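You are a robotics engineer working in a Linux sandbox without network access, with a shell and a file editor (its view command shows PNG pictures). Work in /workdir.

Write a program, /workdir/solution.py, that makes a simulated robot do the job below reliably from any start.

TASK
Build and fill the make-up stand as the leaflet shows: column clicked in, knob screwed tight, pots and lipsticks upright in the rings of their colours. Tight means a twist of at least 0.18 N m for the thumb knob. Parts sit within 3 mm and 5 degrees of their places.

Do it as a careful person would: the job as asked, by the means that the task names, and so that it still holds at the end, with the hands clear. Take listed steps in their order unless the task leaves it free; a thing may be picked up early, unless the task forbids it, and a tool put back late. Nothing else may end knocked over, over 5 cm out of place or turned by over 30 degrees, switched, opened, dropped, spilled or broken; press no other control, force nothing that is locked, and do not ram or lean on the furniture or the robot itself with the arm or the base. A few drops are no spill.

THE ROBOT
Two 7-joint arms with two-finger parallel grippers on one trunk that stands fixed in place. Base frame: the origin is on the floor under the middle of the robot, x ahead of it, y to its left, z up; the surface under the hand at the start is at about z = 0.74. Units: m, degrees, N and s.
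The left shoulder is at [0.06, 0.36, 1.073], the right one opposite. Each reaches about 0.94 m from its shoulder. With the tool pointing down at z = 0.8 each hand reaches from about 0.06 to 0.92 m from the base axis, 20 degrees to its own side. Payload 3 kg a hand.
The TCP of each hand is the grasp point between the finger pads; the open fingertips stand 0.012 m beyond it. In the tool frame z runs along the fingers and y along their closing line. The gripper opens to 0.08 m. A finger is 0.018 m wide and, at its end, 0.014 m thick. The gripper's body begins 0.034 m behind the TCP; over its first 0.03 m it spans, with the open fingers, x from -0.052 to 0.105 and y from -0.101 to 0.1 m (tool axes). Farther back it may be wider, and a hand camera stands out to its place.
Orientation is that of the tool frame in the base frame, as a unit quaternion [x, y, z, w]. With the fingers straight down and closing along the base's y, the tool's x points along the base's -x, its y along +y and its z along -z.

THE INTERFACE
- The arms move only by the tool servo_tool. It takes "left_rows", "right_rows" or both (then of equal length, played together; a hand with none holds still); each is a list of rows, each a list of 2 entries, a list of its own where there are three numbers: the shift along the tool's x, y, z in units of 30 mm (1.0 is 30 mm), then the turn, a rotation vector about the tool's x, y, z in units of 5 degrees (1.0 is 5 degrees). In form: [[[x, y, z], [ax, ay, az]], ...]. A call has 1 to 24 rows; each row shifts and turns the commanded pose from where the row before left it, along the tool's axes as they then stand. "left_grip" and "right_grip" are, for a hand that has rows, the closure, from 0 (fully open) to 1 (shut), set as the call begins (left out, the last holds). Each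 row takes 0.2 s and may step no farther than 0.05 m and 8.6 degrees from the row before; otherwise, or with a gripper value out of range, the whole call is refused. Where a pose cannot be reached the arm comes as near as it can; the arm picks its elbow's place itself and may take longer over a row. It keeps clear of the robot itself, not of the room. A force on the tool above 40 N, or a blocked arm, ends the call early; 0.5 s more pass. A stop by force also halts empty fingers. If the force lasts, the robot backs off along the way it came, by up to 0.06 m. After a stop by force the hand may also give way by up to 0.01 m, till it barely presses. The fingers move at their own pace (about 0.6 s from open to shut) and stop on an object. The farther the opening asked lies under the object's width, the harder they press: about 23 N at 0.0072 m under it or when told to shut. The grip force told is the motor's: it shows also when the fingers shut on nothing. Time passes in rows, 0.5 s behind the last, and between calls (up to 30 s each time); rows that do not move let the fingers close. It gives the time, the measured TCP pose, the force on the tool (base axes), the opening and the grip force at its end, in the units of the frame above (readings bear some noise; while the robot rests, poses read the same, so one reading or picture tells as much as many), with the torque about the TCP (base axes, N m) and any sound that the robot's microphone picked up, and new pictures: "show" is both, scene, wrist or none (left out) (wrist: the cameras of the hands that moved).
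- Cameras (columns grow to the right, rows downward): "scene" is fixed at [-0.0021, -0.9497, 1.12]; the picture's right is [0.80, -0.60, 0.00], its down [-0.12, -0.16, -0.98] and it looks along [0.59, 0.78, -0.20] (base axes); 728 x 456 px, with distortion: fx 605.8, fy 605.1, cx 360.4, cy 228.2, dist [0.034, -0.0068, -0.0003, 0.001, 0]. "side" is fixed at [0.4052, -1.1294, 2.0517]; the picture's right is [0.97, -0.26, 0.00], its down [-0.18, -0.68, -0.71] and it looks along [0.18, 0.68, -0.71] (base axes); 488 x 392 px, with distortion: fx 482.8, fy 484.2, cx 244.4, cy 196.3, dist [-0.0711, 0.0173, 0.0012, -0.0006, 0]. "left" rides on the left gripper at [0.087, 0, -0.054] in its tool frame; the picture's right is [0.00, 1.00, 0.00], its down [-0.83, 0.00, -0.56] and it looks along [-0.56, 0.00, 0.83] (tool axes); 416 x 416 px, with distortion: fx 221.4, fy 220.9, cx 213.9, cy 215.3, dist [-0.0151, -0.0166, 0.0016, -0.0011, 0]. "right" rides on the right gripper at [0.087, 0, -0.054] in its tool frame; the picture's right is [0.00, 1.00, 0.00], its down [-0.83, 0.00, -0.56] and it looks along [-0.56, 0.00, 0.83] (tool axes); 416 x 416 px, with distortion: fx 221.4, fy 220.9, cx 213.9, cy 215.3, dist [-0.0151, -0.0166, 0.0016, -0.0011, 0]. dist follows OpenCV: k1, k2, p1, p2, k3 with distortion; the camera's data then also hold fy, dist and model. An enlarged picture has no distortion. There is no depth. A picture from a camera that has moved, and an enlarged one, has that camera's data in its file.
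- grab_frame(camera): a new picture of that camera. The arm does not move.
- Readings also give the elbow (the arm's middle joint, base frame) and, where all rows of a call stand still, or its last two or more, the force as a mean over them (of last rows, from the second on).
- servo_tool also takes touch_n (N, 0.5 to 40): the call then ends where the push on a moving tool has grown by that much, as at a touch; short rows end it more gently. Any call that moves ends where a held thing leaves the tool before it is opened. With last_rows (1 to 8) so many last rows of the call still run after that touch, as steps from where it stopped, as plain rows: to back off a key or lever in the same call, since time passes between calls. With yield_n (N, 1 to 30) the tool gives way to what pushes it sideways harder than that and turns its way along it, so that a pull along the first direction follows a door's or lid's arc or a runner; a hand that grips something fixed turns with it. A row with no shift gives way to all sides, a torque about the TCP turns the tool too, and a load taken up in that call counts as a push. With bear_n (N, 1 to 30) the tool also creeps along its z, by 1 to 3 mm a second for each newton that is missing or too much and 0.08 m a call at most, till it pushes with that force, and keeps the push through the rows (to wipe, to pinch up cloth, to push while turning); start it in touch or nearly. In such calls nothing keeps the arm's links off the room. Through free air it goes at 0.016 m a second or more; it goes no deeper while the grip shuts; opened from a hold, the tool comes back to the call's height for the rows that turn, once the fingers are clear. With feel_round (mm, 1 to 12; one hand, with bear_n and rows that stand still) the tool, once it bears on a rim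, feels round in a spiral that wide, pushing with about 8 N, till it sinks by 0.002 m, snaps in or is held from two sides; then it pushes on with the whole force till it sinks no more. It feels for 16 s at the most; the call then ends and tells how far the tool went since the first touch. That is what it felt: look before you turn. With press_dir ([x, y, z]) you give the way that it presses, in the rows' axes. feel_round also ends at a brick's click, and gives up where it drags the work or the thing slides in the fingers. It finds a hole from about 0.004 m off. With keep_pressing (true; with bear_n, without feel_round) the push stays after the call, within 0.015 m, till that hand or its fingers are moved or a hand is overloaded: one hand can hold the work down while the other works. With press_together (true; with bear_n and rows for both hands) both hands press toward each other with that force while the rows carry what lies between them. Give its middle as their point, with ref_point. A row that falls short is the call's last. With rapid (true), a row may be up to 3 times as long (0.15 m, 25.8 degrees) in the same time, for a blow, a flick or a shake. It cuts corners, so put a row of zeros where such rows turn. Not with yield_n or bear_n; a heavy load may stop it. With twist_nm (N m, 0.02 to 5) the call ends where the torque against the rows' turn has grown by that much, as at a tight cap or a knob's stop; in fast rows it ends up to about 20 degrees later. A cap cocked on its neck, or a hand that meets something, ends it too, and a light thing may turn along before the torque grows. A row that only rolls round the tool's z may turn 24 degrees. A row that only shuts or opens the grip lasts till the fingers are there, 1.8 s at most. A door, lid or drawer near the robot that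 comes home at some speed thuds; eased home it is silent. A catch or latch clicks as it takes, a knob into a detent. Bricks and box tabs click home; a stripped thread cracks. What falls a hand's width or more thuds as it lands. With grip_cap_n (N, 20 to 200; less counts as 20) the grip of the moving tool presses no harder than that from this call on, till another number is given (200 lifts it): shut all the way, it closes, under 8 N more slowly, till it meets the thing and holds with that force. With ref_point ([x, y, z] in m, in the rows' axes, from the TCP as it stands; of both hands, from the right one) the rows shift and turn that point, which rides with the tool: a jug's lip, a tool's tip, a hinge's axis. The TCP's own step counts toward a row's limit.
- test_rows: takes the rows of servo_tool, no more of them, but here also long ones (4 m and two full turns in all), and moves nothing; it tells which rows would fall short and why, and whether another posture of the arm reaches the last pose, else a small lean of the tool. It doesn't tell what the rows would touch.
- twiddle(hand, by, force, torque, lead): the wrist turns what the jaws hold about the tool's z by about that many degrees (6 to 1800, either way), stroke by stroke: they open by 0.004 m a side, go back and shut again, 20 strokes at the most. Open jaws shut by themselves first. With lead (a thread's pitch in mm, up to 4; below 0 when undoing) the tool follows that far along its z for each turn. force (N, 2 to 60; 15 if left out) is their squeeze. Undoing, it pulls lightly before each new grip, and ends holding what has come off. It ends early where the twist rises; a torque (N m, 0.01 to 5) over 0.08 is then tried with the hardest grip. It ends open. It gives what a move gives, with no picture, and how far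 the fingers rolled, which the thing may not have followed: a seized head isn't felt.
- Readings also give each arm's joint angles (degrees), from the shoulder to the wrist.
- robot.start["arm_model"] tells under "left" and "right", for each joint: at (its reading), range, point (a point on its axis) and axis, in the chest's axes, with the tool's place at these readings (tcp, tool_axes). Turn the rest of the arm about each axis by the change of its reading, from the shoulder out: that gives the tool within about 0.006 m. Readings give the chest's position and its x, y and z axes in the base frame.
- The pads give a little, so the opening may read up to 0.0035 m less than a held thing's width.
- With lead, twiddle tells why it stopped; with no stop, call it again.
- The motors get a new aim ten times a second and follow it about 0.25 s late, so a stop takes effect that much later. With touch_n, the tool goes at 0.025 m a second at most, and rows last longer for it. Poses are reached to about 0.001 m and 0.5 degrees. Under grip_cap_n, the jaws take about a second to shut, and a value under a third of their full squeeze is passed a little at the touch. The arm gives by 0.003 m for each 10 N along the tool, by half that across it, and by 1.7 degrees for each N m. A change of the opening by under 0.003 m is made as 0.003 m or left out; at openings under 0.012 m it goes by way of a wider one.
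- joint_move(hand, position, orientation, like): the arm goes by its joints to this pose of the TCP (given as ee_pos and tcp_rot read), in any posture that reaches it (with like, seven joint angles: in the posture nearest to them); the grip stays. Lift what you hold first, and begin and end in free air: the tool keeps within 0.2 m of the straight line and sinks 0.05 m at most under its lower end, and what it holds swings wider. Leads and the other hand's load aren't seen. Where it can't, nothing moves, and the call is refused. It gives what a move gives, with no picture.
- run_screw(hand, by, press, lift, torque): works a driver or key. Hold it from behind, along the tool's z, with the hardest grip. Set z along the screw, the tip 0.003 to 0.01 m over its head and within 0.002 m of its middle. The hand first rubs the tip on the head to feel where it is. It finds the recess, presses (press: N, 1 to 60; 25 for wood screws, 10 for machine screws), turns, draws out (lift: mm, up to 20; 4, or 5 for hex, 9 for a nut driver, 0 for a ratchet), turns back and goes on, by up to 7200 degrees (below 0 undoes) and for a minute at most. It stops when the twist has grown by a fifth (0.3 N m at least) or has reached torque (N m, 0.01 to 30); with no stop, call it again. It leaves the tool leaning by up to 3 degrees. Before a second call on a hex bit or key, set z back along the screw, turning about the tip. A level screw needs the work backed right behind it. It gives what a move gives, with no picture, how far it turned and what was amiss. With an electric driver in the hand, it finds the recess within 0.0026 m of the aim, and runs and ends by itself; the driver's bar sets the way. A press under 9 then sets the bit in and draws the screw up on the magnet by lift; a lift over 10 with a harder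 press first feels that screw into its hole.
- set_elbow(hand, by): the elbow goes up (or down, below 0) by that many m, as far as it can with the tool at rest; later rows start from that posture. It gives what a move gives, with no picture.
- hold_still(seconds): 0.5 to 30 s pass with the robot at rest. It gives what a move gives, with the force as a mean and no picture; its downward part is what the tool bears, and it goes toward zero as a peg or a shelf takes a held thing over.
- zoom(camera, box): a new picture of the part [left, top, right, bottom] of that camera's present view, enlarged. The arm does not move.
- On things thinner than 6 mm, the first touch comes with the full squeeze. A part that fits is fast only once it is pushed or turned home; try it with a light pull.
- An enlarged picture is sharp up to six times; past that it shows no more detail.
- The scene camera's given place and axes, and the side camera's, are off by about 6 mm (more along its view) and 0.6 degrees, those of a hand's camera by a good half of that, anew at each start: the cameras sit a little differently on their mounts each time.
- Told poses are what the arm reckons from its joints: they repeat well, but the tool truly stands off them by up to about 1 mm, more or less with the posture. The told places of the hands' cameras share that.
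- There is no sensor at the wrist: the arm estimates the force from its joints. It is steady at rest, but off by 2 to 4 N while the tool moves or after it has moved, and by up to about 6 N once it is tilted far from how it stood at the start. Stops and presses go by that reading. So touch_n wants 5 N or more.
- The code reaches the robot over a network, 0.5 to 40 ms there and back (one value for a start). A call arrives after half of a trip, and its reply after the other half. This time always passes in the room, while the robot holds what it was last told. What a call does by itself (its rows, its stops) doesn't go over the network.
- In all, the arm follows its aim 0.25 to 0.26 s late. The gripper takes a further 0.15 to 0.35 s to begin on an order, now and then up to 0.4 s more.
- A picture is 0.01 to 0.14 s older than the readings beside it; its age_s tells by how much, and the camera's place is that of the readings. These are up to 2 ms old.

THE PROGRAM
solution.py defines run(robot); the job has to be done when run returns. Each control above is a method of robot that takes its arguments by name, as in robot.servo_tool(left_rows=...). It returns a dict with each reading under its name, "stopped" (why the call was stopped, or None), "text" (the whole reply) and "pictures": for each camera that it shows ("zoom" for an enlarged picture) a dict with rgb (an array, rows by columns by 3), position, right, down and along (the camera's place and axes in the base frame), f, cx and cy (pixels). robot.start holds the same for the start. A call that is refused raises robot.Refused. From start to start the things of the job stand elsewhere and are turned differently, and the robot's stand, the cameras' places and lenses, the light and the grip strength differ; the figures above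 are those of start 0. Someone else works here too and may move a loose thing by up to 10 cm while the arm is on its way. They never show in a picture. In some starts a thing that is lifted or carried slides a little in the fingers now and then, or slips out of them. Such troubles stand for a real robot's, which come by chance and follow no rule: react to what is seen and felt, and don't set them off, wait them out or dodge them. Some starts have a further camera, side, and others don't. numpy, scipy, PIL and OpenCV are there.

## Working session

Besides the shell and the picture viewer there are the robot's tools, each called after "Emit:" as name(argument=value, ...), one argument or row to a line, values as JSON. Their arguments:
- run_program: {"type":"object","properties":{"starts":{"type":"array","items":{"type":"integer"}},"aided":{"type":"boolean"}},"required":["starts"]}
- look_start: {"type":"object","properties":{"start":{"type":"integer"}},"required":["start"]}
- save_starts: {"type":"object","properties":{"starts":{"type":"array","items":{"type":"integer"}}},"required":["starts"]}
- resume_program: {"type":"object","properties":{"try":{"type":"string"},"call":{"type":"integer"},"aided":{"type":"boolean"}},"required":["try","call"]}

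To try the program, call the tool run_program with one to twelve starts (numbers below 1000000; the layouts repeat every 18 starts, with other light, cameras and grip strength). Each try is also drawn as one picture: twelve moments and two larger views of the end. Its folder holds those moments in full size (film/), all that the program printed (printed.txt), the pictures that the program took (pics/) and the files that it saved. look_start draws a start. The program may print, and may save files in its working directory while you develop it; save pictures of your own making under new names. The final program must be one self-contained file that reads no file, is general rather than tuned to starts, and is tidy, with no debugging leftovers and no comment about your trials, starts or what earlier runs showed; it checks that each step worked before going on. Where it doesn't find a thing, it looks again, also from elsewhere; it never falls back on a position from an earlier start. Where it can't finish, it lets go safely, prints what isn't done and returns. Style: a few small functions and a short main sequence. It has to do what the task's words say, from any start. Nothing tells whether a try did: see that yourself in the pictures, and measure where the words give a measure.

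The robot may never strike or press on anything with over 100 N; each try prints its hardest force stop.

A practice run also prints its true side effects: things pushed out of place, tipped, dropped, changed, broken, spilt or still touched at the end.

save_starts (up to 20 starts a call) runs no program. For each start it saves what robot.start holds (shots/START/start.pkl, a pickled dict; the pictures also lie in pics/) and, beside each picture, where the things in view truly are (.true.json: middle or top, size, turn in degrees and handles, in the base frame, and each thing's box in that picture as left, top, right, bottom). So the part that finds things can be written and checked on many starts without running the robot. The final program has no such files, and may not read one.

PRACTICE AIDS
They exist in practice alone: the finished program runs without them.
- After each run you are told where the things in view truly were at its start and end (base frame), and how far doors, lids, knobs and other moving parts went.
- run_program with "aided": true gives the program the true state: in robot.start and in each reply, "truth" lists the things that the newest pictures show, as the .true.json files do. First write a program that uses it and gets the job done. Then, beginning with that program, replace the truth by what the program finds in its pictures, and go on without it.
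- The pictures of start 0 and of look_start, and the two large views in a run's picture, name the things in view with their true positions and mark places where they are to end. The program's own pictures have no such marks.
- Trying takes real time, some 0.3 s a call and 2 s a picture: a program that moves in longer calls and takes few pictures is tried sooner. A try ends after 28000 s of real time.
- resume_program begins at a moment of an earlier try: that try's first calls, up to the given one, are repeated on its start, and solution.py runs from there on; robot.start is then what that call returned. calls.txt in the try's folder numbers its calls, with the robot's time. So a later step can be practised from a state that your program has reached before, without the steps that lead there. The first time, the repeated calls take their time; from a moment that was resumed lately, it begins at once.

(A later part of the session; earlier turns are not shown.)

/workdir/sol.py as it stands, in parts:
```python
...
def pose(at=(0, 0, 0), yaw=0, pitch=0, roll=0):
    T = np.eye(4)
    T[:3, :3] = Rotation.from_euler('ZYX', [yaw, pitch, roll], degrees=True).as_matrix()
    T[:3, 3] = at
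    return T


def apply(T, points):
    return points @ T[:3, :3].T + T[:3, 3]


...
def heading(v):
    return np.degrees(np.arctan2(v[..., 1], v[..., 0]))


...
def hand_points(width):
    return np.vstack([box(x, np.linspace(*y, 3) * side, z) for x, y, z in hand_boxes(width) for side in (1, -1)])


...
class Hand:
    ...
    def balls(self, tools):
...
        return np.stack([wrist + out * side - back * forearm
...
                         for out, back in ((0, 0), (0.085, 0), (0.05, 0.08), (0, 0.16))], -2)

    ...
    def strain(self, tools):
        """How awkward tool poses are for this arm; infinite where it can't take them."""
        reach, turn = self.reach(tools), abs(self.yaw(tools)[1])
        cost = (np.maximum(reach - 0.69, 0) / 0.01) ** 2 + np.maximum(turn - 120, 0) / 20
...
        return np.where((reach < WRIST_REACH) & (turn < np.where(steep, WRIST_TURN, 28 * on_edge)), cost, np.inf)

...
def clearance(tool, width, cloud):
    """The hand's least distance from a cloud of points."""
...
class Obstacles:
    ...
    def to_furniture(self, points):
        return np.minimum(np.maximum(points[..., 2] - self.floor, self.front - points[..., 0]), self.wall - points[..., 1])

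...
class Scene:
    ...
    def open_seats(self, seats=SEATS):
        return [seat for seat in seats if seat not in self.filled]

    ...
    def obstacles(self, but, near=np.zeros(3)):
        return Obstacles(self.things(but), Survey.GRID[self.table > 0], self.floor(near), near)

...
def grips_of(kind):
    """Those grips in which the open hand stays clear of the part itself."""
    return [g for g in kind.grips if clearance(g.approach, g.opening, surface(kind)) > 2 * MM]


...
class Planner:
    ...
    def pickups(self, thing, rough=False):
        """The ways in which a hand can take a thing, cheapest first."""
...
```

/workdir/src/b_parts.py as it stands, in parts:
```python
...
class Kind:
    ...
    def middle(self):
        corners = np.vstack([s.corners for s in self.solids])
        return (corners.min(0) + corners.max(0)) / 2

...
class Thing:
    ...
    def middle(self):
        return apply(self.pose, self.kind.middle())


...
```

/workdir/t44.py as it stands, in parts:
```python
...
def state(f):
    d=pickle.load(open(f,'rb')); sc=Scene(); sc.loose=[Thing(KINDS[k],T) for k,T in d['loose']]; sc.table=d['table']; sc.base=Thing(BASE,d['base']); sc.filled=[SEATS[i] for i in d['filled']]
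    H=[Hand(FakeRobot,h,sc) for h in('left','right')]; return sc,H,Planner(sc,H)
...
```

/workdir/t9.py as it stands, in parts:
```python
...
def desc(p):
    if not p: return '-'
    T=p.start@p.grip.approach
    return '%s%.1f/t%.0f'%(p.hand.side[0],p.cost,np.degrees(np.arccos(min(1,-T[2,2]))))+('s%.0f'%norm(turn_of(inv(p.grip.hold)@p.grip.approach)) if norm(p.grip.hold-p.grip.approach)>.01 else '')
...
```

```bash
cd /workdir; cat src/e_scene.py
```

```text
# ---------------------------------------------------------------- the scene

@cache
def surface(kind):
    """Points all over a part, close enough that no piece of the hand slips between them."""
    points = []
    for solid in kind.solids:
        points.append(solid.corners[::1 + len(solid.corners) // 100])
        if solid.planes is not None:
            low, high = solid.corners.min(0), solid.corners.max(0)
            grid = np.array(list(product(*(np.linspace(a, b, 2 * int((b - a) / (16 * MM)) + 3) for a, b in zip(low, high)))))
            points.append(grid[abs(solid.depth_outside(grid) + 3 * MM) < 3.1 * MM])
    return np.vstack(points)


def overlaps(thing, others):
    """Whether a thing would take up room that another one fills."""
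    for other in [o for o in others if o.kind not in TRAYS]:
        points = apply(inv(other.pose) @ thing.pose, surface(thing.kind))
        depth = np.min([s.depth_outside(points) for s in other.kind.solids if s.planes is not None], axis=0)
        if (depth < 2 * MM).mean() > 0.06:
            return True
    return False


def clearance(tool, width, cloud):
    """The hand's least distance from a cloud of points."""
    boxes = (hand_boxes(width) * MM).astype(np.float32)
    local = (cloud - tool[:3, 3].astype(np.float32)) @ tool[:3, :3].astype(np.float32)
    local[:, 1] = abs(local[:, 1])
    local = local[(local[:, 2] < 0.025) & (local[:, 1] < 0.115) & (abs(local[:, 0] - 0.026) < 0.092)]
    return norm(np.maximum(abs(local[:, None] - boxes.mean(2)) - np.ptp(boxes, axis=2) / 2, 0), axis=2).min(initial=1)


class Obstacles:
    """What a hand has to keep clear of: the things, the table top, and the wall at its left end."""

    def __init__(self, things, table, floor, near):
        cloud = np.vstack([[0, 0, 0]] + [apply(t.pose, surface(t.kind)) for t in things]).astype(np.float32)
        self.cloud, self.tree = cloud[norm(cloud[:, :2] - near[:2], axis=1) < 0.25], KDTree(cloud)
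        self.front, self.wall, self.floor = table[:, 0].min(), table[:, 1].max() + 0.02, floor - 2 * MM

    def to_furniture(self, points):
        return np.minimum(np.maximum(points[..., 2] - self.floor, self.front - points[..., 0]), self.wall - points[..., 1])

    def gap(self, tool, balls, width):
        """How near hand and wrist come to anything. What only a swivel of the elbow would touch counts as very near."""
        arm = np.minimum(self.to_furniture(balls), self.tree.query(balls, distance_upper_bound=0.075)[0]) - WRIST_RADIUS
        gap = min(self.to_furniture(apply(tool, hand_points(width))).min(), arm[:4].min(), max(arm.min(), 3 * MM))
        return min(gap, clearance(tool, width, self.cloud)) if gap > 0 else gap

    def best_place(self, hand, places, hold, opening):
        """Of several poses of a part, the one that suits a hold best, and what that costs."""
        tools = places @ hold
        costs, balls, best = hand.strain(tools), hand.balls(tools), (np.inf, places[0])
        for k in np.argsort(costs):
            if costs[k] < best[0] and (gap := self.gap(tools[k], balls[k], opening)) > 2.5 * MM:
                best = min(best, (costs[k] + (max(12 * MM - gap, 0) / (4 * MM)) ** 2, places[k]), key=lambda pair: pair[0])
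        return best

    def rise(self, hand, tools):
        """How far each tool pose has to rise for hand, wrist and load to pass well over everything."""
        relief = np.full(Survey.GRID.shape[:2], TABLE + (0.08 if hand.load else 0.22))
        np.maximum.at(relief, Survey.cells(self.tree.data), self.tree.data[:, 2])
        relief = maximum_filter(relief, 33) + 0.02
        bulk = np.vstack([hand_points(round(hand.width, 2))] + ([apply(inv(hand.hold), surface(hand.load.kind))] if hand.load else []))
        points = np.concatenate([[apply(T, bulk) for T in tools], hand.balls(tools) - [0, 0, WRIST_RADIUS]], axis=1)
        return (relief[Survey.cells(points)] - points[..., 2]).max(1).clip(0)


class Scene:
    """What is where: the loose things, the base, and the seats on it that are filled."""

    def __init__(self):
        self.loose, self.base, self.filled, self.first_views = [], None, [], []
        self.table = np.ones(Survey.GRID.shape[:2], np.uint8)

    def place(self, seat):
        return self.base.pose @ seat.pose

    def open_seats(self, seats=SEATS):
        return [seat for seat in seats if seat not in self.filled]

    def missing(self, kind):
        return sum(seat.kind is kind for seat in self.open_seats()) - sum(t.kind is kind for t in self.loose)

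    def things(self, but=None):
        built = [self.base] + [Thing(seat.kind, self.place(seat)) for seat in self.filled if seat is not but]
        return [t for t in built + self.loose if t and t is not but]

    def marks(self):
        """The parts by which the stand is measured."""
        built = [t for t in self.things() if t not in self.loose]
        return [t for t in built if t.kind is DECK] or [t for t in built if t.kind in (BASE, COLUMN)]

    def outline(self):
        return np.vstack([t.corners() for t in self.things() if t not in self.loose])

    def floor(self, point):
        """The height of the table or tray at a point."""
        in_tray = any((abs(apply(inv(t.pose), point)) < t.kind.solids[0].corners.max(0))[:2].all()
                      for t in self.loose if t.kind in TRAYS)
        return TRAY if in_tray else TABLE

    def obstacles(self, but, near=np.zeros(3)):
        return Obstacles(self.things(but), Survey.GRID[self.table > 0], self.floor(near), near)

    def room(self, but, area):
        """For each cell of an area, how far it is to the nearest thing or edge."""
        free = area.copy()
        for thing in self.things(but):
            cv2.fillConvexPoly(free, cv2.convexHull(np.int32(Survey.cells(thing.corners())[::-1]).T.copy()), 0)
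        return cv2.distanceTransform(free, cv2.DIST_L2, 5) * Survey.CELL

    def merit(self, thing, match, views):
        """How believable a find is. A divider can't stand on the bare table, or lie where such an outline was at first."""
        merit = match + 0.4 * shown(thing, views, self.things())
        if thing.kind is not DIVIDER:
            return merit - 0.08 * (thing.pose[2, 2] < 0.9)
        if abs(thing.pose[2, 2]) > 0.9:
            return merit - 0.5 * (thing.pose[2, 3] < (TABLE + TRAY) / 2)
        return merit - 0.6 * fit([replace(thing)], self.first_views, 0.5, 0, search=2 * MM)

    def resting(self, survey, kind, count):
        """Finds of a kind that stand or lie level on the table or a tray, with their merits."""
        for rest in kind.rests:
            for score, T in survey.guesses(kind, raised(rest, (TABLE + TRAY) / 2), 4 * count + 2):
                floor = TABLE if kind in TRAYS else self.floor(apply(T, kind.middle()))
                thing = Thing(kind, raised(T, floor - (TABLE + TRAY) / 2))
                if score > 0.1 and not overlaps(thing, self.things()):
                    match = identify(thing, survey.views, self.things())
                    yield from [(self.merit(thing, match, survey.views), thing)] * bool(match > SEEN)

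    def fit_freely(self, thing, views):
        """Fits a thing that may lean any way. Returns its match, or 0 where it can't be."""
        others = self.things(thing)
        for shift, turn in ((12, 25), (4, 8)):
            match = fit([thing], views, shift, turn, others, 1.3 * shift * MM)
        return match * (match > SEEN and thing.corners()[:, 2].min() > TABLE - 4 * MM and not overlaps(thing, others))

    def fallen(self, survey, kind):
        """Finds of a kind that lie anyhow, on or against other things, with their merits."""
        strays = survey.without(self.things())
        guesses = [guess for rest in kind.rests for height in (5, 20, 35, 55, 85, 110, 125)
                   for guess in strays.guesses(kind, raised(rest, TABLE + height * MM), 1)]
        for _, T in sorted(guesses, key=lambda guess: -guess[0])[:3]:
            middle = pose(apply(T, kind.middle()))
            for yaw, lean in [(0, 0), *product((0, 90, 180, 270), (25,)), *product((45, 135, 225, 315), (50,))]:
                thing = Thing(kind, middle @ pose(yaw=yaw, pitch=lean) @ pose(yaw=-yaw) @ inv(middle) @ T)
                if match := self.fit_freely(thing, survey.views):
                    yield self.merit(thing, match, survey.views) - 0.1, thing

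    def adopt(self, finds, count, least=LIKELY):
        """Adds the best finds to the loose things, up to a count. Returns how many are still missing."""
        for merit, thing in sorted(finds, key=lambda find: -find[0]):
            if count and merit > least and not overlaps(thing, self.loose):
                self.loose.append(thing)
                count -= 1
        return count

    def find(self, survey, kind, count, anyhow=False, finds=()):
        """Adds up to so many loose things of a kind, from those that the survey shows and the finds given."""
        finds = [*finds, *self.resting(survey, kind, count)] if count > 0 else []
        count = self.adopt(finds, count, SURE)
        while count > 0 and anyhow:
            finds += self.fallen(survey, kind)
            if self.adopt(finds, 1):
                break
            count -= 1
        self.adopt(finds, count)
        for view in survey.views + self.first_views:
            view.maps.clear()

    def refit(self, thing, views):
        """Fits a loose thing where it is expected; if that is poor, in every way in which it can rest there, or lean if it fell."""
        kind, middle, others = thing.kind, thing.middle(), self.things(thing)
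        upright = abs(thing.pose[2, 2]) > 0.999
        trials = [(identify(thing, views, others), 0, thing.pose)]
        for rest in kind.rests if trials[0][0] < 0.5 else []:
            for T in [pose(yaw=yaw) @ rest for yaw in range(0, 180 if kind.has_heading(rest) else 1, 20)]:
                thing.pose = pose((*(middle - apply(T, kind.middle()))[:2], self.floor(middle))) @ T
                trials.append((identify(thing, views, others, 12 * MM), 0.1, thing.pose))
                if not upright:
                    trials.append((self.fit_freely(thing, views), 0.22, thing.pose))
        match, _, thing.pose = max(trials, key=lambda trial: trial[0] - trial[1])
        return match

    def fit_stand(self, views, search=6 * MM):
        marks = self.marks()
        others = [t for t in self.things() if not any(t.kind is m.kind for m in marks) or t in self.loose]
        base = inv(marks[0].pose) @ self.base.pose
        match = fit(marks, views, (4, 4, 1), (0, 0, 4), others, search)
        self.base.pose = marks[0].pose @ base
        return match

    def find_stand(self, survey):
        """Finds the stand where it was last seen, or else wherever the survey shows it."""
        self.base = self.base or Thing(BASE, pose((0, 0, TABLE)) @ BASE.rests[0])
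        last = self.base.pose
        if self.fit_stand(survey.views, 12 * MM) > 0.5:
            return
        mark, trials = self.marks()[0], []
        for T in [last] + [T for _, T in survey.guesses(mark.kind, pose((0, 0, mark.pose[2, 3])), 3)]:
            like = min(T @ BASE.likes, key=lambda T: norm(T[:2, :2] - last[:2, :2]))
            self.base.pose = raised(like, TABLE + BASE_FLOOR * MM - T[2, 3])
            trials.append((self.fit_stand(survey.views, 10 * MM), self.base.pose))
        match, self.base.pose = max(trials, key=lambda trial: trial[0])
        if match < SEEN:
            raise Trouble('the stand is not to be seen')

    def inspect(self, seat, views):
        """Fits a part in or on its seat. Returns it, its match (0 if it isn't there) and whether it is right down."""
        home, others, trials = Thing(seat.kind, self.place(seat)), self.things(seat), []
        for height, slack in ((0, 0), (0, 4), (8, 4), (16, 4)):
            thing = Thing(seat.kind, raised(home.pose, height * MM))
            match = fit([thing], views, (0.7, 0.7, slack), (2, 2, 0), others, 5 * MM) - slack / 80 - 0.1 * bool(height)
            rise = (thing.corners() - home.corners())[:, 2].max()
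            trials += [(match, rise, thing)] * bool(rise > -3 * MM)
        match, rise, thing = max(trials, key=lambda trial: trial[0])
        there = match * shown(thing, views, others) > 0.2
        return thing, match * there, there and rise < 5 * MM

    def check_seats(self, stage, views):
        """Sees which seats of a step are filled. Yields as finds the parts that are not right down or not yet fast."""
        for seat in stage:
            thing, match, down = self.inspect(seat, views)
            self.filled = [s for s in self.filled if s is not seat]
            if down and seat.kind not in (COLUMN, KNOB):
                self.filled.append(seat)
            elif match:
                yield self.merit(thing, match, views), thing

    def update(self, survey):
        self.loose = []
        if not self.first_views:
            self.table, self.first_views = survey.table, survey.views
        stage = next(stage for stage in STAGES if self.open_seats(stage))
        for kind in (*TRAYS, LEAFLET):
            self.find(survey, kind, 1)
        self.find_stand(survey)
        finds = list(self.check_seats(stage, survey.views))
        for kind in (DECK, COLUMN, KNOB, *POTS.values(), *STICKS.values(), DIVIDER):
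            anyhow = survey.views is not self.first_views and any(seat.kind is kind for seat in stage)
            self.find(survey, kind, self.missing(kind), anyhow, [find for find in finds if find[1].kind is kind])


# ---------------------------------------------------------------- the choice of holds

@cache
def grips_of(kind):
    """Those grips in which the open hand stays clear of the part itself."""
    return [g for g in kind.grips if clearance(g.approach, g.opening, surface(kind)) > 2 * MM]


@dataclass
class Plan:
    cost: float
    hand: Hand
    thing: Thing
    grip: Grip
    start: np.ndarray                              # the pose of the thing in which the grip is meant
    goal: np.ndarray = None

    def landing(self, obstacles, hold):
        """The cost of putting the thing at its goal with a hold, and the best of its like poses there."""
        return obstacles.best_place(self.hand, self.goal @ self.thing.kind.likes, hold, self.grip.width + 12 * MM)


class Planner:
    def __init__(self, scene, hands):
        self.scene, self.hands, self.mishaps = scene, hands, Counter()

    def pickups(self, thing, rough=False):
        """The ways in which a hand can take a thing, cheapest first."""
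        obstacles, plans = self.scene.obstacles(thing, thing.middle()), []
        for hand, grip in product(self.hands, [g for g in grips_of(thing.kind) if rough or not g.rough]):
            cost, start = obstacles.best_place(hand, thing.pose @ thing.kind.likes, grip.approach, grip.opening)
            if np.isfinite(cost):
                cost += grip.cost + 3 * sum(self.mishaps[trait] for trait in grip.traits)
                plans.append(Plan(cost, hand, thing, grip, start))
        return sorted(plans, key=lambda plan: plan.cost)

    def complete(self, pickups, goal):
        """The cheapest of the pickups with which the thing can also be put at the goal, or None."""
        best, obstacles = None, pickups and self.scene.obstacles(pickups[0].thing, goal[:3, 3])
        for plan in pickups:
            if best and plan.cost > best.cost:
                break
            plan = replace(plan, goal=goal)
            plan.cost += plan.landing(obstacles, plan.grip.hold)[0]
            if plan.cost < (best.cost if best else np.inf):
                best = plan
        return best

    def free_places(self, thing, rest):
        """The poses in which a thing could rest on the bare table, and the cost of their narrowness.

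        A flat divider has to overhang the front edge, where the fingers can take it by its faces.
        """
        area, spots = self.scene.table, Survey.GRID[::10, ::10].reshape(-1, 2)
        front, wall = Survey.GRID[area > 0][:, 0].min(), Survey.GRID[area > 0][:, 1].max()
        spots = spots[(-0.5 < spots[:, 1]) & (spots[:, 1] < wall - 0.16)]
        yaws = range(0, 360, 20) if thing.kind.has_heading(rest) else [0]
        if thing.kind is DIVIDER:
            area, spots, yaws = np.ones_like(area), [(front + 0.01, y) for y in np.arange(-0.4, 0.4, 0.01)], (-105, -90, -75)
        room, turned = self.scene.room(thing, area), [pose((0, 0, TABLE), yaw) @ rest for yaw in yaws]
        gaps = np.array([room[Survey.cells(np.array(spots)[:, None] + apply(T, surface(thing.kind)[::4])[:, :2])].min(1)
                         for T in turned])
        places = np.array([pose((*spots[j], 0)) @ turned[i] for i, j in np.argwhere(gaps > 0.02)]).reshape(-1, 4, 4)
        return places, 60 * np.maximum(0.07 - gaps[gaps > 0.02], 0)

    def staging(self, thing, goal, twice=False):
        """A plan that puts a thing down on the bare table, from where it can be taken for the goal; or None.

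        With twice, it is enough that the thing can be put down once more from there.
        """
        kind, start, plans = thing.kind, thing.pose, []
        rest = kind.rests[int(twice and start[2, 2] < 0.9 and not kind.has_heading(pose()))]
        pickups = [p for p in self.pickups(thing, rough=True) if (rest @ spun(4) @ p.grip.hold)[:, 2, 2].min() < STEEP][:60]
        places, narrow = self.free_places(thing, rest)
        if not pickups or not len(places):
            return None
        obstacles, likes = self.scene.obstacles(thing, goal[:3, 3]), places[:, None] @ kind.likes[::1 + len(kind.likes) // 24]
        onward = [Plan(g.cost, hand, thing, g, None, goal) for hand in self.hands for g in grips_of(kind) if twice or not g.rough]
        onward = onward if twice else [replace(p, cost=p.cost + p.landing(obstacles, p.grip.hold)[0]) for p in onward]
        guess = narrow + sum(np.min([p.cost + p.hand.strain(likes @ p.grip.hold).min(1) for p in options], axis=0)
                             for options in (pickups, onward))
        order = np.argsort(guess)[:np.isfinite(guess).sum()]
        for k in order[:140:7] if twice else order[:200]:
            firsts = [self.complete(pickups, places[k] @ pose(yaw=yaw)) for yaw in ((0, 90) if kind is COLUMN else (0,))]
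            thing.pose = places[k]
            second = any(firsts) and (self.staging(thing, goal) if twice else self.complete(self.pickups(thing), goal))
            thing.pose = start
            plans += [replace(first, cost=first.cost + second.cost + narrow[k]) for first in firsts if first and second]
            if len(plans) >= (4 if twice else 12):
                break
        return min(plans, key=lambda plan: plan.cost, default=None)
```

```bash
cd /workdir; cat t49.py t44.py t51.py; ls runs/035*/ | head -20; ls runs/035*266*/ | tail -30
```

```text
from t44 import *
for f in sys.argv[1:]:
    sc,H,P=state('runs/'+f+'.pkl'); st=next(s for s in STAGES if sc.open_seats(s))
    for t in [t for t in sc.loose if any(t.kind is q.kind for q in sc.open_seats(st)) and (t.pose[2,2]<.9 or t.pose[0,3]>.92)]:
        seat=[q for q in sc.open_seats(st) if q.kind is t.kind][0]; t0=time.time(); p=P.staging(t,sc.place(seat)); tw=not p; p=p or P.staging(t,sc.place(seat),True)
        print(f,t.kind.name,f1(t.middle(),1000),'%.0f'%heading(t.pose[:3,2]),'twice'*tw,desc(p),p and ('gc%.1f'%p.grip.cost,p.grip.traits[1],f1((p.start@p.grip.approach)[:3,3],1000),f1(p.goal[:2,3],1000)),'%.0fs'%(time.time()-t0))
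from t9 import *
import pickle
def state(f):
    d=pickle.load(open(f,'rb')); sc=Scene(); sc.loose=[Thing(KINDS[k],T) for k,T in d['loose']]; sc.table=d['table']; sc.base=Thing(BASE,d['base']); sc.filled=[SEATS[i] for i in d['filled']]
    H=[Hand(FakeRobot,h,sc) for h in('left','right')]; return sc,H,Planner(sc,H)
if __name__=='__main__':
  for f in sys.argv[1:]:
    sc,H,P=state('runs/'+f+'.pkl'); st=next(s for s in STAGES if sc.open_seats(s))
    for t in [t for t in sc.loose if any(t.kind is q.kind for q in sc.open_seats(st))]:
        seat=[q for q in sc.open_seats(st) if q.kind is t.kind][0]; t0=time.time(); pk=P.pickups(t,True)
        print(f,t.kind.name,f1(t.middle(),1000),'%.0f'%heading(t.pose[:3,2]),len(pk),[desc(p)+'w%.0f'%(p.grip.width*1000) for p in pk[:6]],desc(P.complete(P.pickups(t),sc.place(seat))),desc(P.staging(t,sc.place(seat))),desc(P.staging(t,sc.place(seat),True)),'%.0fs'%(time.time()-t0))
from t44 import *
sc,H,P=state('runs/028_start215/state_668.pkl'); t=[t for t in sc.loose if t.pose[2,2]<.9 and 'lipstick' in t.kind.name][0]; h=H[1]; ob=sc.obstacles(t,t.middle()); R=[]
tray=[x for x in sc.loose if x.kind is TRAYS[1]][0]; print(apply(inv(tray.pose),apply(t.pose,box([0],[0],(0,72))))*1000)
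for h in H:
  for g in grips_of(t.kind):
    tools=t.pose@t.kind.likes@g.approach
    for T in tools[np.isfinite(h.strain(tools))]:
        b=h.balls(T); v=[clearance(T,g.opening,ob.cloud),ob.to_furniture(apply(T,hand_points(g.opening))).min(),ob.tree.query(b)[0][:4].min()-.06]
        R.append((min(v),'%s c%.0f %s t%.0f dir%.0f cam%.0f z%.0f'%(h.side,g.cost,g.traits[1],np.degrees(np.arccos(-T[2,2])),heading(T[:3,2]),heading(T[:3,0]),T[2,3]*1000),f1(v,1000)))
for r in sorted(R)[::-1][:10]: print(r[1:])
runs/035_start266/:
calls.txt
film
film.png
fit_032_base.jpg
fit_032_base.pkl
fit_041_base.jpg
fit_041_base.pkl
fit_047_column.jpg
fit_047_column.pkl
fit_050_column.jpg
fit_050_column.pkl
fit_056_column.jpg
fit_056_column.pkl
fit_062_base.jpg
fit_062_base.pkl
fit_066_column.jpg
fit_066_column.pkl
fit_067_base.jpg
fit_067_base.pkl
state_287.pkl
state_318.pkl
state_342.pkl
state_371.pkl
state_412.pkl
state_458.pkl
state_483.pkl
state_507.pkl
state_554.pkl
state_580.pkl
state_607.pkl
state_648.pkl
state_664.pkl
state_684.pkl
state_742.pkl
state_766.pkl
state_790.pkl
state_818.pkl
state_842.pkl
views_028.pkl
views_116.pkl
views_412.pkl
views_458.pkl
views_554.pkl
views_648.pkl
views_742.pkl
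views_766.pkl
views_790.pkl
views_818.pkl
views_842.pkl
```

```bash
cd /workdir; cat src/b_parts.py; sed -n 1,140p src/d_hand.py
```

```text
# ---------------------------------------------------------------- the parts

@dataclass(eq=False)
class Kind:
    name: str
    solids: list
    likes: np.ndarray = None                       # turns after which it is just the same
    rests: list = field(default_factory=list)      # poses in which it can stand or lie at z = 0
    core: list = field(default_factory=list)       # (points, colour): where it shows that colour
    halo: list = field(default_factory=list)       # (points, colour): where that colour has ended
    grips: list = field(default_factory=list)
    twins: list = field(default_factory=list)      # other poses with nearly the same outline
    mark: np.ndarray = None                        # rows of points across what tells its ends apart

    def middle(self):
        corners = np.vstack([s.corners for s in self.solids])
        return (corners.min(0) + corners.max(0)) / 2

    def has_heading(self, T):
        """Whether a turn about the vertical makes a difference to the part in that pose."""
        return len(self.likes) < 24 or abs(T[2, 2]) < 0.9


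@dataclass(eq=False)
class Thing:
    kind: Kind
    pose: np.ndarray

    def corners(self):
        return apply(self.pose, np.vstack([s.corners for s in self.kind.solids]))

    def middle(self):
        return apply(self.pose, self.kind.middle())


class Grip:
    """A hold at height z on a part. With a positive pitch the hand leans away from its camera.

    back takes the part out to the fingertips. A rough grip only serves to bring the part to a better place:
    with a skew it may turn the part as it closes, with a slant it sets the part down leaning.
    """

    def __init__(self, z, width, cost, pitch=0, back=0, spin=0, x=0, y=0, roll=0, skew=0, slant=0, rough=False):
        self.hold, self.approach = (pose(yaw=spin) @ pose(np.array([x, y, z]) * MM, roll=roll + skew * share)
                                    @ pose(pitch=180 + pitch + slant * share) @ pose((0, 0, -back * MM)) for share in (0, 1))
        self.width, self.cost, self.skew, self.slant, self.rough = width * MM, cost, skew, slant, rough
        self.opening = min((width + 12 + 1.2 * abs(skew)) * MM, OPEN)
        self.traits = self, (z, width)             # a mishap counts against this grip, and against all at the same spot


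def lying(half_length, height):
    return pose((-half_length * MM, 0, height * MM), pitch=90)


def flipped(height):
    return pose((0, 0, height * MM), roll=180)


def stripe(radius, z, across):
    """Rows of points round a part, each reaching so far to both sides."""
    row = np.linspace(-1, 1, 9)[:, None] * across + [radius, 0, z]
    return np.array([apply(pose(yaw=a), row) for a in range(0, 360, 15)]) * MM


def can(name, colour, radius, height, solids, holds, lean, waists, rock, mark=None):
    """A round part. holds: (depth under its top, back, cost). lean: the most pitch for fitting it.

    waists: the heights at which it can be taken when it lies or stands on its head.
    rock: the slant from which it surely settles on its foot.
    """
    halo = [np.array([polar(radius + 6, a + turn, z) for turn in (-25, 25) for z in (0, height)]) * MM
            for a in (0, 90, 180, 270)] + [lathe((radius / 2, z), sides=4) for z in (-12, height + 12)]
    core = lathe((radius - 3, 3), (radius - 3, height / 2), (radius - 3, height - 1), sides=6)
    grips = [Grip(height - depth, 2 * radius, cost + abs(pitch) / 15, pitch, back, rough=abs(pitch) > lean)
             for depth, back, cost in holds for pitch in (0, 15, -15, 30, -30, 36, 40, 45, -45)]
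    grips += [Grip(height - 7, 2 * radius, 250 / radius, side * pitch, x=side * (13 + radius / 4), rough=True)
              for side in (1, -1) for pitch in (40, 46)]
    grips += [Grip(z, 2 * radius, 3 + (back + slant) / 5, side * pitch, back, slant=side * slant, rough=True)
              for z in waists for back in (0, 6, 10) for side in (1, -1) for slant in {0, rock}
              for pitch in (30, 45, 52, 70, 90, 110, 118, 128, 135)]
    grips += [Grip(height / 2, height, 8 + back / 6, back=back, roll=roll, rough=True) for roll in (90, -90) for back in (0, 6, 12)]
    return Kind(name, solids, spun(24), [pose(), lying(height / 2, radius)], [(core, colour)], [(h, colour) for h in halo],
                grips, [flipped(height)], mark)


def tray(x, y, holders=()):
    def border(inset, z, count):
        along = np.linspace(-1, 1, count)
        return np.vstack([box(along * (x - inset - 8), (inset - y, y - inset), [z]),
                          box((inset - x, x - inset), along * (y - inset - 8), [z])])
    solids = [Solid(border(0, 9, 24), 'tray', False), Solid(border(4, 13, 24), None, False)]
    solids += [Solid(lathe((13.5, 14), at=at, sides=12), None, False) for at in holders]
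    return Kind('tray', solids, spun(2), [pose()], [(border(6, 7, 6), 'tray')], [(border(-6, 7, 6), 'tray')])


def ring_marks(rings, radius, z):
    return [(lathe((radius, z), at=at, sides=8), colour) for at, colour in rings]


BASE_RADIUS, BASE_FLOOR, RIM_TOP = 95.5, 18, 20
COLUMN_TOP, STUD_TOP, DECK_FLOOR, HUB_TOP = 86, 126, 6, 30
POT_RINGS = [(polar(57, 45 + 90 * k), ('pink', 'green')[k % 2]) for k in range(4)]
STICK_RINGS = [(polar(49, 60 * k), ('red', 'purple', 'orange')[k % 3]) for k in range(6)]

BASE = Kind('base', [Solid(lathe((24.85, 0), (24.85, 7.4), (24, 8.2), at=at), colour, False) for at, colour in POT_RINGS]
            + [Solid(box((-12.3, 12.3), (-7.2, 7.2), [0]), 'dark', False),
               Solid(lathe((BASE_RADIUS, RIM_TOP), sides=96), 'white', False),
               Solid(lathe((BASE_RADIUS, -BASE_FLOOR), (BASE_RADIUS, 0)))],
            spun(2), [pose((0, 0, BASE_FLOOR * MM))],
            ring_marks(POT_RINGS, 23.5, 3) + [(lathe((94, 16), sides=16), 'white')],
            ring_marks(POT_RINGS, 34, 3) + [(lathe((110, RIM_TOP), sides=16), 'white')],
            [Grip(22, 3, 0, spin=a + b, y=y) for a in (0, 90) for b in (20, 45, 70) for y in (-94, 94)])

COLUMN = Kind('column', [Solid(slab(17, 17, 2, 0, COLUMN_TOP), 'plastic'),
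                         Solid(slab(12, 7, 0, -10, 0), 'plastic'),
                         Solid(slab(11, 6, 0, COLUMN_TOP, 93), 'plastic'),
                         Solid(lathe((3.8, 93), (3.8, STUD_TOP - 1), (3, STUD_TOP), sides=16), 'brass')],
              spun(2), [lying(43, 17), pose((0, 0, 12 * MM))],
              [(box((-11, 11), (-11, 11), heights), 'plastic') for heights in ((6, 30), (56, 80))],
              [(apply(pose(yaw=a), box([23], (-17, 17), (10, 43, 76))), 'plastic') for a in (0, 90, 180, 270)]
              + [(box((-17, 17), (-17, 17), [z]), 'plastic') for z in (-12, 98)],
              [Grip(78, 34, cost, pitch, back, spin) for spin in (0, 90) for pitch, back, cost in ((-45, 3, 0), (-42, 5, 2), (-50, 3, 4))]
              + [Grip(43 + end * (33 - 0.4 * abs(skew)), 34, abs(skew) / 7 + abs(end) + back / 8, pitch, back, spin,
                      skew=skew, rough=True) for end in (-1, 0, 1) for back in (4, 12)
                 for pitch in (-130, -110, -90, -65, 50, 65, 90, 110, 125, 135) for spin in (0, 90)
                 for skew in (0, -15, 15, -25, 25, -35, 35)],
              [pose(yaw=a) for a in range(15, 180, 15)] + [flipped(COLUMN_TOP) @ pose(yaw=a) for a in (0, 90)],
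              np.vstack([stripe(3.8, z, (0, 9, 0))[::2] for z in (106, 113, 120)]))

FACE = [box((-30, -10, 10, 30), [0], [z]) for z in (15, 40, 60)]
DIVIDER = Kind('divider', [Solid(slab(40, 2, 0, 0, 70), 'wood'), Solid(slab(40, 2, 0, 70), 'wood', False)],
               np.vstack([spun(2), spun(2) @ flipped(70)]), [pose((0, 35 * MM, 2 * MM), roll=90), pose()],
               [(row, 'wood') for row in FACE] + [(box((-30, -15, 0, 15, 30), [0], [z]), 'edge') for z in (0, 70)]
               + [(box([x], [0], (15, 30, 45, 60)), 'edge') for x in (-40, 40)],
               [],
               [Grip(z, 4, (z - 56) / 4 + abs(pitch + 15) / 8, pitch) for z in (56, 63) for pitch in (0, 15, -15, -25)]
               + [Grip(35, 70, abs(pitch) / 10 + abs(x) / 20, pitch, 11.5 + abs(pitch) / 6, x=x, roll=roll, rough=True)
                  for roll in (90, -90) for x in (0, 22, -22) for pitch in (0, 15, -15, 30)])

DECK = Kind('deck', [Solid(lathe((13.5, DECK_FLOOR), (13.5, 22), at=at), colour) for at, colour in STICK_RINGS]
            + [Solid(lathe((68, 0), (68, DECK_FLOOR))), Solid(lathe((16, DECK_FLOOR), (16, HUB_TOP))),
               Solid(lathe((68, DECK_FLOOR), sides=96), 'white', False),
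               Solid(lathe((16, HUB_TOP)), 'white', False), Solid(lathe((4.5, HUB_TOP)), 'dark', False)],
            spun(2), [pose()], ring_marks(STICK_RINGS, 12, 20), ring_marks(STICK_RINGS, 22, 20),
            [Grip(25, 32, abs(pitch) / 10, pitch, spin=spin) for spin in (0, 60, 120) for pitch in (0, 10, -10, 20)])

KNOB = can('knob', 'brass', 15, 34, [Solid(lathe((10.5, 0), (10.5, 13)), 'metal'),
                                     Solid(lathe((11, 13), (15.2, 17), (15.2, 31), (12.3, 34)), 'metal'),
                                     Solid(lathe((12.3, 34)), 'metal', False)], [(8, 0, 0)], 0, (20, 25), 15)

POTS = {colour: can(colour + ' pot', colour, 21, 36, [Solid(lathe((20, 0), (20.7, 0.8), (20.7, 35.2), (20, 36)), colour)],
                    [(12, 0, 0), (7, 0, 1), (6, 5, 2), (6, 9, 4)], 30, (10, 26), 20, stripe(20.7, 25, (0, 0, 5)))
        for colour in ('pink', 'green')}

STICKS = {colour: can(colour + ' lipstick', colour, 10, 72, [Solid(lathe((9, 0), (9.8, 0.8), (9.8, 70.5), (8.3, 72)), colour)],
                      [(22, 0, 0), (12, 0, 1), (7, 3, 2)], 30, (14, 36, 58), 0, stripe(9.8, 25, (0, 0, 7)))
          for colour in ('red', 'purple', 'orange')}

TRAYS = [tray(141, 130), tray(134.5, 118, product((-91, -36), (-70, 0, 70), [0]))]

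BOARD = np.array([(100, -210, 165), (0, -210, 0), (0, 210, 0), (100, 210, 165)]) * MM
LEAFLET = Kind('leaflet', [Solid(BOARD[k:k + 2], 'white', False) for k in range(3)]
               + [Solid(np.vstack([BOARD, box([172], (-210, 210), (0, 283))]))], spun(1), [pose()],
               [(box([10], ys, [16]), 'white') for ys in ((-195, -150), (-50, 50), (150, 195))]
               + [(box([-20], (-180, -60, 60, 180), [0]), 'wood')],
               [(box((0, 20), (-235, 235), [0]), 'white')])


@dataclass(eq=False)
class Seat:
    """Where a part belongs, in the frame of the base."""
    kind: Kind
    pose: np.ndarray
    depth: float                                   # how far above that it first meets the stand
    play: float                                    # how far above it may stop under a light push


DECK_SEAT = pose((0, 0, COLUMN_TOP * MM))
STAGES = [[Seat(COLUMN, pose(), 10 * MM, 5 * MM)],
          [Seat(POTS[colour], pose(at * MM), 8 * MM, 4 * MM) for at, colour in POT_RINGS],
          [Seat(DIVIDER, pose(polar(52 * MM, a), a), COLUMN_TOP * MM, 7 * MM) for a in (0, 90, 180, 270)],
          [Seat(DECK, DECK_SEAT, 40 * MM, 3 * MM)],
          [Seat(KNOB, raised(DECK_SEAT, HUB_TOP * MM), 10 * MM, 9.5 * MM)],
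          [Seat(STICKS[colour], DECK_SEAT @ pose((at + [0, 0, DECK_FLOOR]) * MM), 16 * MM, 6 * MM) for at, colour in STICK_RINGS]]
SEATS = [seat for stage in STAGES for seat in stage]


# ---------------------------------------------------------------- the hands

DOWN = pose(pitch=180)
MOUNT = pose((0.087, 0, -0.0535), pitch=-34.2) @ pose(yaw=90)
HOVER = 0.08
STEEP = -0.55                                      # the upward part of a tool axis that still counts as pointing down
WRIST_REACH, WRIST_TURN, WRIST_RADIUS = 0.7165, 150, 0.06


def hand_boxes(width):
    """The hand's bulk as ranges of x, y and z in mm. Each box has a twin at negative y."""
    y = width / MM / 2
    return np.array([[(-9, 9), (y, y + 14), (-8, 12)], [(-10, 10), (y + 6, y + 21), (-16, -8)],
                     [(-11, 11), (y + 6, y + 27), (-35, -16)], [(-21, 21), (0, 102), (-104, -35)],
                     [(-52, -21), (0, 18), (-82, -39)], [(70, 105), (0, 14), (-82, -45)],
                     [(21, 70), (0, 6), (-104, -74)], [(-48, 48), (0, 80), (-260, -104)]])


@cache
def hand_points(width):
    return np.vstack([box(x, np.linspace(*y, 3) * side, z) for x, y, z in hand_boxes(width) for side in (1, -1)])


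def pad_edges(width):
    edges = np.array([[(8.5, 10.3, 7.5), (8.5, 10.3, -4.7)], [(7.5, 8.85, -5.7), (-7.5, 8.85, -5.7)],
                      [(7.5, 3.8, 11), (7.5, 8.8, 11)], [(-8.5, 7.8, -5.7), (-8.5, 2.8, -5.7)]]) * MM
    edges[..., 1] += width / 2
    return Kind('pads', [Solid(e, 'black', False) for e in [*edges, *(edges * [1, -1, 1])[:, ::-1]]])


def standoff(tool):
    """Where a hand can rise and sink freely: with one finger under the part, that is farther back."""
    return tool @ pose((0, 0, -0.03 * (abs(tool[2, 1]) > 0.8)))


class Hand:
    def __init__(self, robot, side, scene):
        self.robot, self.side, self.scene = robot, side, scene
        self.sign = 1 if side == 'left' else -1
        self.shoulder = np.array([0.06, 0.36 * self.sign, 1.073])
        self.mount, self.gain, self.sounds = MOUNT, 1.0, ''
        self.load, self.hold = None, None          # what it holds, and the tool's pose in that
        self.origin, self.held_width = None, 0     # the tool's pose and the opening when it took hold
        self.read(robot.start)

    def read(self, reply):
        self.pose = pose(reply[self.side + '_ee_pos'])
        self.pose[:3, :3] = Rotation.from_quat(reply[self.side + '_tcp_rot']).as_matrix()
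        self.width, self.twist = reply[self.side + '_grip_width'], reply[self.side + '_wrist_torque'][2]
        self.joints, self.elbow = np.array(reply[self.side + '_joint angles']), reply[self.side + '_elbow']
        if self.load:
            self.load.pose = self.pose @ inv(self.hold)
        return reply

    def wrist(self, tools, swivel=0):
        """For tool poses, the wrist's place, the forearm's direction and the side to which the wrist bulges."""
        z = tools[..., :3, 2]
        flange = tools[..., :3, 3] - 0.207 * z
        forearm, link = unit((flange - self.shoulder) * [1, 1, 0]), 0
        for _ in range(6):
            link = unit(link + 2 * (forearm - (forearm * z).sum(-1, keepdims=True) * z))
            arm = flange - 0.088 * link - self.shoulder
            reach, ahead = norm(arm, axis=-1), unit(arm * [1, 1, 0])
            slope = (np.arcsin(arm[..., 2] / reach) - np.radians(12.1)
                     - np.arccos(np.minimum((reach ** 2 + 0.0476) / (0.7856 * reach), 1)))[..., None]
            forearm = ahead * np.cos(slope) + np.sin(slope) * [0, 0, 1] + swivel * np.cross([0, 0, 1], ahead)
        return self.shoulder + arm, forearm, self.sign * np.cross(z, link)

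    def reach(self, tools):
        return norm(self.wrist(tools)[0] - self.shoulder, axis=-1)

    def balls(self, tools):
        """For tool poses, the middles of four balls that fill forearm and wrist; then the same with the elbow swivelled."""
        return np.stack([wrist + out * side - back * forearm
                         for wrist, forearm, side in (self.wrist(tools, swivel) for swivel in (0, -0.1, 0.1))
                         for out, back in ((0, 0), (0.085, 0), (0.05, 0.08), (0, 0.16))], -2)

    def yaw(self, tools):
        """For tool poses, the middle of the hand's range about the vertical, and its turn from there."""
        R = tools @ DOWN
        middle = heading(tools[..., :3, 3] - self.shoulder) - 45 * self.sign
        return middle, wrapped(np.degrees(np.arctan2(R[..., 1, 0] - R[..., 0, 1], R[..., 0, 0] + R[..., 1, 1])) - middle)

    def strain(self, tools):
        """How awkward tool poses are for this arm; infinite where it can't take them."""
        reach, turn = self.reach(tools), abs(self.yaw(tools)[1])
        cost = (np.maximum(reach - 0.69, 0) / 0.01) ** 2 + np.maximum(turn - 120, 0) / 20
        steep, on_edge = tools[..., 2, 2] < STEEP, (abs(tools[..., 2, 1]) > 0.95) & (reach > 0.5)
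        return np.where((reach < WRIST_REACH) & (turn < np.where(steep, WRIST_TURN, 28 * on_edge)), cost, np.inf)

    def within_reach(self, tool):
        while self.reach(tool) > WRIST_REACH - 0.01:
            tool = pose(2 * MM * unit((self.shoulder - tool[:3, 3]) * [1, 1, 0])) @ tool
        return tool

    def follow(self, poses, **options):
        """Plays a list of close poses. Returns why it stopped early, or None."""
        steps = [inv(a) @ b for a, b in zip([self.pose] + poses, poses)]
        rows = [[(T[:3, 3] / 0.03).tolist(), (turn_of(T) / 5).tolist()] for T in steps]
        for k in range(0, len(rows), 24):
            reply = self.read(self.robot.servo_tool(**{self.side + '_rows': rows[k:k + 24]}, **options))
            self.sounds += reply['text'] if self.load else ''
            if reply['stopped']:
                return reply['stopped']
        return None

    def move(self, goal, step=0.02, **options):
        return self.follow(steps_between(self.pose, goal, step), **options)

    def settle(self, goal):
        """Goes to a near pose as exactly as the arm can."""
        for _ in range(3):
            stopped = self.move(goal, 0.01)
            self.check_load()
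            if stopped:
                raise Trouble(f'the {self.side} hand met something')
            if norm(self.pose[:3, 3] - goal[:3, 3]) < 0.3 * MM:
                break

    def lower(self, goal, beyond=4 * MM, force=7, slowly=5 * MM):
        """Goes down to the goal and a little beyond, until it touches. Returns the height left."""
        if self.pose[2, 3] < goal[2, 3] + slowly + MM or not self.move(raised(goal, slowly), 4 * MM, touch_n=force):
            self.move(raised(goal, -beyond), 1.3 * MM, touch_n=force)
        return self.pose[2, 3] - goal[2, 3]

    def lift(self, by=HOVER):
        self.follow(steps_between(self.pose, raised(self.pose, by / 4), 5 * MM)
                    + steps_between(raised(self.pose, by / 4), raised(self.pose, by), 0.015))

    def set_width(self, width):
        self.follow([self.pose] * 3, **{self.side + '_grip': float(np.clip(1 - width / OPEN, 0, 1))})

    def straighten(self):
        """Brings the elbow back over the line from shoulder to wrist, and the forearm's roll to its middle."""
        like = self.joints * [1, 1, 0, 1, 0, 0, 1] + [self.joints[2], 0, 0, 0, 0, 50, 0]
        with suppress(self.robot.Refused):
            self.read(self.robot.joint_move(hand=self.side, position=self.pose[:3, 3].tolist(), like=like.tolist(),
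                                            orientation=Rotation.from_matrix(self.pose[:3, :3]).as_quat().tolist()))

    def route(self, goal, edge):
```

```bash
cd /workdir; ls runs/035_start{267,270,272,268,269}/ | grep -E "state|:" | tr '\n' ' '; cat drop.py
```

```text
runs/035_start267/: state_024.pkl state_038.pkl state_054.pkl state_085.pkl state_111.pkl state_136.pkl state_159.pkl state_179.pkl state_212.pkl state_242.pkl state_273.pkl state_302.pkl state_345.pkl state_369.pkl state_393.pkl state_417.pkl state_445.pkl runs/035_start268/: state_024.pkl state_038.pkl state_055.pkl state_081.pkl state_1037.pkl state_1053.pkl state_1071.pkl state_110.pkl state_1152.pkl state_1200.pkl state_1250.pkl state_1296.pkl state_1348.pkl state_137.pkl state_165.pkl state_211.pkl state_236.pkl state_269.pkl state_299.pkl state_327.pkl state_358.pkl state_382.pkl state_411.pkl state_438.pkl state_477.pkl state_501.pkl state_505.pkl state_532.pkl state_598.pkl state_622.pkl state_695.pkl state_751.pkl state_811.pkl state_871.pkl state_917.pkl state_977.pkl runs/035_start269/: state_024.pkl state_037.pkl state_074.pkl state_090.pkl state_1011.pkl state_1059.pkl state_1107.pkl state_1155.pkl state_120.pkl state_146.pkl state_171.pkl state_176.pkl state_202.pkl state_222.pkl state_246.pkl state_276.pkl state_306.pkl state_350.pkl state_378.pkl state_381.pkl state_396.pkl state_430.pkl state_457.pkl state_488.pkl state_516.pkl state_582.pkl state_605.pkl state_629.pkl state_697.pkl state_721.pkl state_786.pkl state_805.pkl state_875.pkl state_892.pkl state_985.pkl runs/035_start270/: state_025.pkl state_038.pkl state_044.pkl state_071.pkl state_098.pkl state_123.pkl state_171.pkl state_198.pkl state_241.pkl state_265.pkl state_295.pkl state_325.pkl state_354.pkl state_386.pkl state_410.pkl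 state_441.pkl state_486.pkl state_525.pkl state_551.pkl state_612.pkl state_635.pkl state_659.pkl state_674.pkl state_693.pkl state_782.pkl state_830.pkl state_878.pkl state_928.pkl state_974.pkl runs/035_start272/: state_025.pkl state_039.pkl state_047.pkl state_074.pkl state_103.pkl state_127.pkl state_154.pkl state_171.pkl state_219.pkl state_243.pkl state_272.pkl state_303.pkl state_330.pkl state_360.pkl state_386.pkl state_419.pkl state_467.pkl state_491.pkl state_519.pkl state_561.pkl state_586.pkl state_644.pkl state_668.pkl state_696.pkl state_722.pkl state_746.pkl # dev: drop parts on purpose
import sys,os; sys.path.insert(0,'/workdir')
import hook, sol, numpy as np
from sol import *
PLANS=[['pot','lipstick','lipstick','lipstick'],['divider','lipstick','lipstick','lipstick']]*5
def run(robot):
    s=int(os.getcwd().split('start')[-1]) if 'start' in os.getcwd() else int(abs(robot.start['left_ee_pos'][0])*1e4)
    rng=np.random.default_rng(s); todo=list(PLANS[s%10]); armed=[None]; hook.log('DROPS',todo); sol.PATIENCE=6
    G=Job.grasp
    def grasp(job,plan):
        G(job,plan); k=plan.thing.kind.name.split()[-1]; left=len([q for q in job.scene.open_seats() if q.kind.name.split()[-1]==k]); armed[0]=None
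        if k in todo and not plan.grip.rough and rng.random()<todo.count(k)/max(left,1): todo.remove(k); armed[0]=int(rng.uniform(6,14) if rng.random()<.45 else rng.uniform(14,26))
    Job.grasp=grasp; F=Hand.follow
    def follow(h,poses,**o):
        if armed[0] is not None and h.load and not o:
            if armed[0]<len(poses) or h.pose[2,3]>poses[-1][2,3]+.005 and norm(h.pose[:2,3]-poses[-1][:2,3])<.02:
                k=max(armed[0] if armed[0]<len(poses) else 0,0); armed[0]=None
                if k: F(h,poses[:k])
                hook.log('DROP',h.load.kind.name,hook.f1(h.load.middle(),1000)); F(h,(poses[k:k+2] or [h.pose]),**{h.side+'_grip':float(np.clip(1-(h.width+.005)/.08,0,1))}); h.set_width(0); return 'left the tool'
            armed[0]-=len(poses)
        return F(h,poses,**o)
    Hand.follow=follow
    sol.run(hook.Spy(robot))
```

```bash
cd /workdir; cat > t52.py <<'E'
from t44 import *
for f in sys.argv[1:]:
  sc,H,P=state('runs/'+f+'.pkl'); st=next(s for s in STAGES if sc.open_seats(s)); print(f,'base',f1(sc.base.pose[:3,3],1000))
  for t in [t for t in sc.loose if any(t.kind is q.kind for q in sc.open_seats(st))]:
    seat=[q for q in sc.open_seats(st) if q.kind is t.kind][0]; ob=sc.obstacles(t,t.middle()); pk=P.pickups(t,True); R=[]
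    print(' ',t.kind.name,f1(t.middle(),1000),'axis',f1(t.pose[:3,2]*100),'pickups',len(pk),[desc(p) for p in pk[:4]])
    for h in H:
      for g in grips_of(t.kind):
        tools=t.pose@t.kind.likes@g.approach
        for T in tools[np.isfinite(h.strain(tools))]:
            b=h.balls(T); v=[clearance(T,g.opening,ob.cloud),ob.to_furniture(apply(T,hand_points(g.opening))).min(),ob.tree.query(b)[0][:4].min()-.06,ob.to_furniture(b)[:4].min()-.06]
            R.append((min(v),'%s c%.0f %s t%.0f dir%.0f cam%.0f z%.0f'%(h.side,g.cost,g.traits[1],np.degrees(np.arccos(-T[2,2])),heading(T[:3,2]),heading(T[:3,0]),T[2,3]*1000),f1(v,1000)))
    for r in sorted(R)[::-1][:4]: print('     ',r[1:])
E
python3 t52.py 035_start266/state_766 035_start270/state_782 035_start272/state_644 035_start267/state_369
```

```text
035_start266/state_766 base (645.3 116.2 760.5)
  orange lipstick (819.4  46.1 750.0) axis ( 47.8  87.9   0.0) pickups 0 []
      ('left c5 (14, 20) t40 dir43 cam73 z758', '(  0.0  -2.6  -2.9  74.6)')
      ('right c5 (14, 20) t28 dir61 cam-119 z759', '(  0.0   6.0  -5.0 121.7)')
      ('left c4 (14, 20) t40 dir43 cam73 z755', '(  0.0  -5.6  -4.6  71.1)')
      ('right c4 (14, 20) t28 dir61 cam-119 z755', '(  0.0   2.5  -8.0 117.9)')
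035_start270/state_782 base (647.7  17.5 758.4)
  red lipstick (785.8 -65.3 750.1) axis (-93.2  36.2  -0.0) pickups 0 []
      ('right c9 (36.0, 72) t30 dir69 cam-111 z755', '(  0.0   2.4   8.1 133.4)')
      ('right c5 (36, 20) t38 dir-21 cam-21 z758', '(  0.0   5.0   2.2  80.3)')
      ('right c5 (14, 20) t45 dir-21 cam-21 z757', '(  0.0   4.4   0.2  67.9)')
      ('right c4 (36, 20) t38 dir-21 cam-21 z755', '(  0.0   1.9   0.3  76.9)')
035_start272/state_644 base (645.9  17.1 757.3)
  red lipstick (829.3 -42.1 750.0) axis ( 97.0  24.4  -0.0) pickups 0 []
      ('right c5 (36, 20) t45 dir14 cam14 z757', '(  0.0   4.2  13.5  30.8)')
      ('right c5 (14, 20) t45 dir14 cam14 z757', '(  0.0   4.2  32.0  46.0)')
      ('right c5 (14, 20) t38 dir14 cam14 z758', '(  0.0   4.9   1.8  48.4)')
      ('right c4 (36, 20) t45 dir14 cam14 z754', '(  0.0   1.4   7.9  26.5)')
  purple lipstick (671.2 -117.5 757.0) axis (-100.0  -2.1   0.0) pickups 2 ['r13.5/t15', 'r13.7/t0']
      ('right c10 (36.0, 72) t0 dir178 cam-89 z769', '(  4.3  12.0  28.7 171.0)')
      ('right c10 (36.0, 72) t15 dir91 cam-89 z769', '(  3.5   9.7  38.4 165.4)')
      ('right c9 (36.0, 72) t15 dir91 cam-89 z763', '(  3.5   3.9  33.3 159.6)')
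      ('right c9 (36.0, 72) t0 dir178 cam-89 z763', '(  3.2   6.0  25.0 165.0)')
035_start267/state_369 base (649.6  15.1 758.8)
  divider (716.8 127.4 742.0) axis (-46.8 -88.4   0.0) pickups 0 []
      ('right c4 (35, 70) t30 dir-28 cam-28 z756', '(  0.0   3.4  58.4  98.3)')
      ('right c4 (35, 70) t30 dir-28 cam-28 z756', '(  0.0   3.4  58.4  98.3)')
      ('right c4 (35, 70) t30 dir-28 cam-28 z756', '(  0.0   3.4  38.9  93.5)')
      ('right c4 (35, 70) t30 dir-28 cam-28 z756', '(  0.0   3.4  38.9  93.5)')/workdir/t52.py:12: RuntimeWarning: invalid value encountered in arccos
  R.append((min(v),'%s c%.0f %s t%.0f dir%.0f cam%.0f z%.0f'%(h.side,g.cost,g.traits[1],np.degrees(np.arccos(-T[2,2])),heading(T[:3,2]),heading(T[:3,0]),T[2,3]*1000),f1(v,1000)))
```

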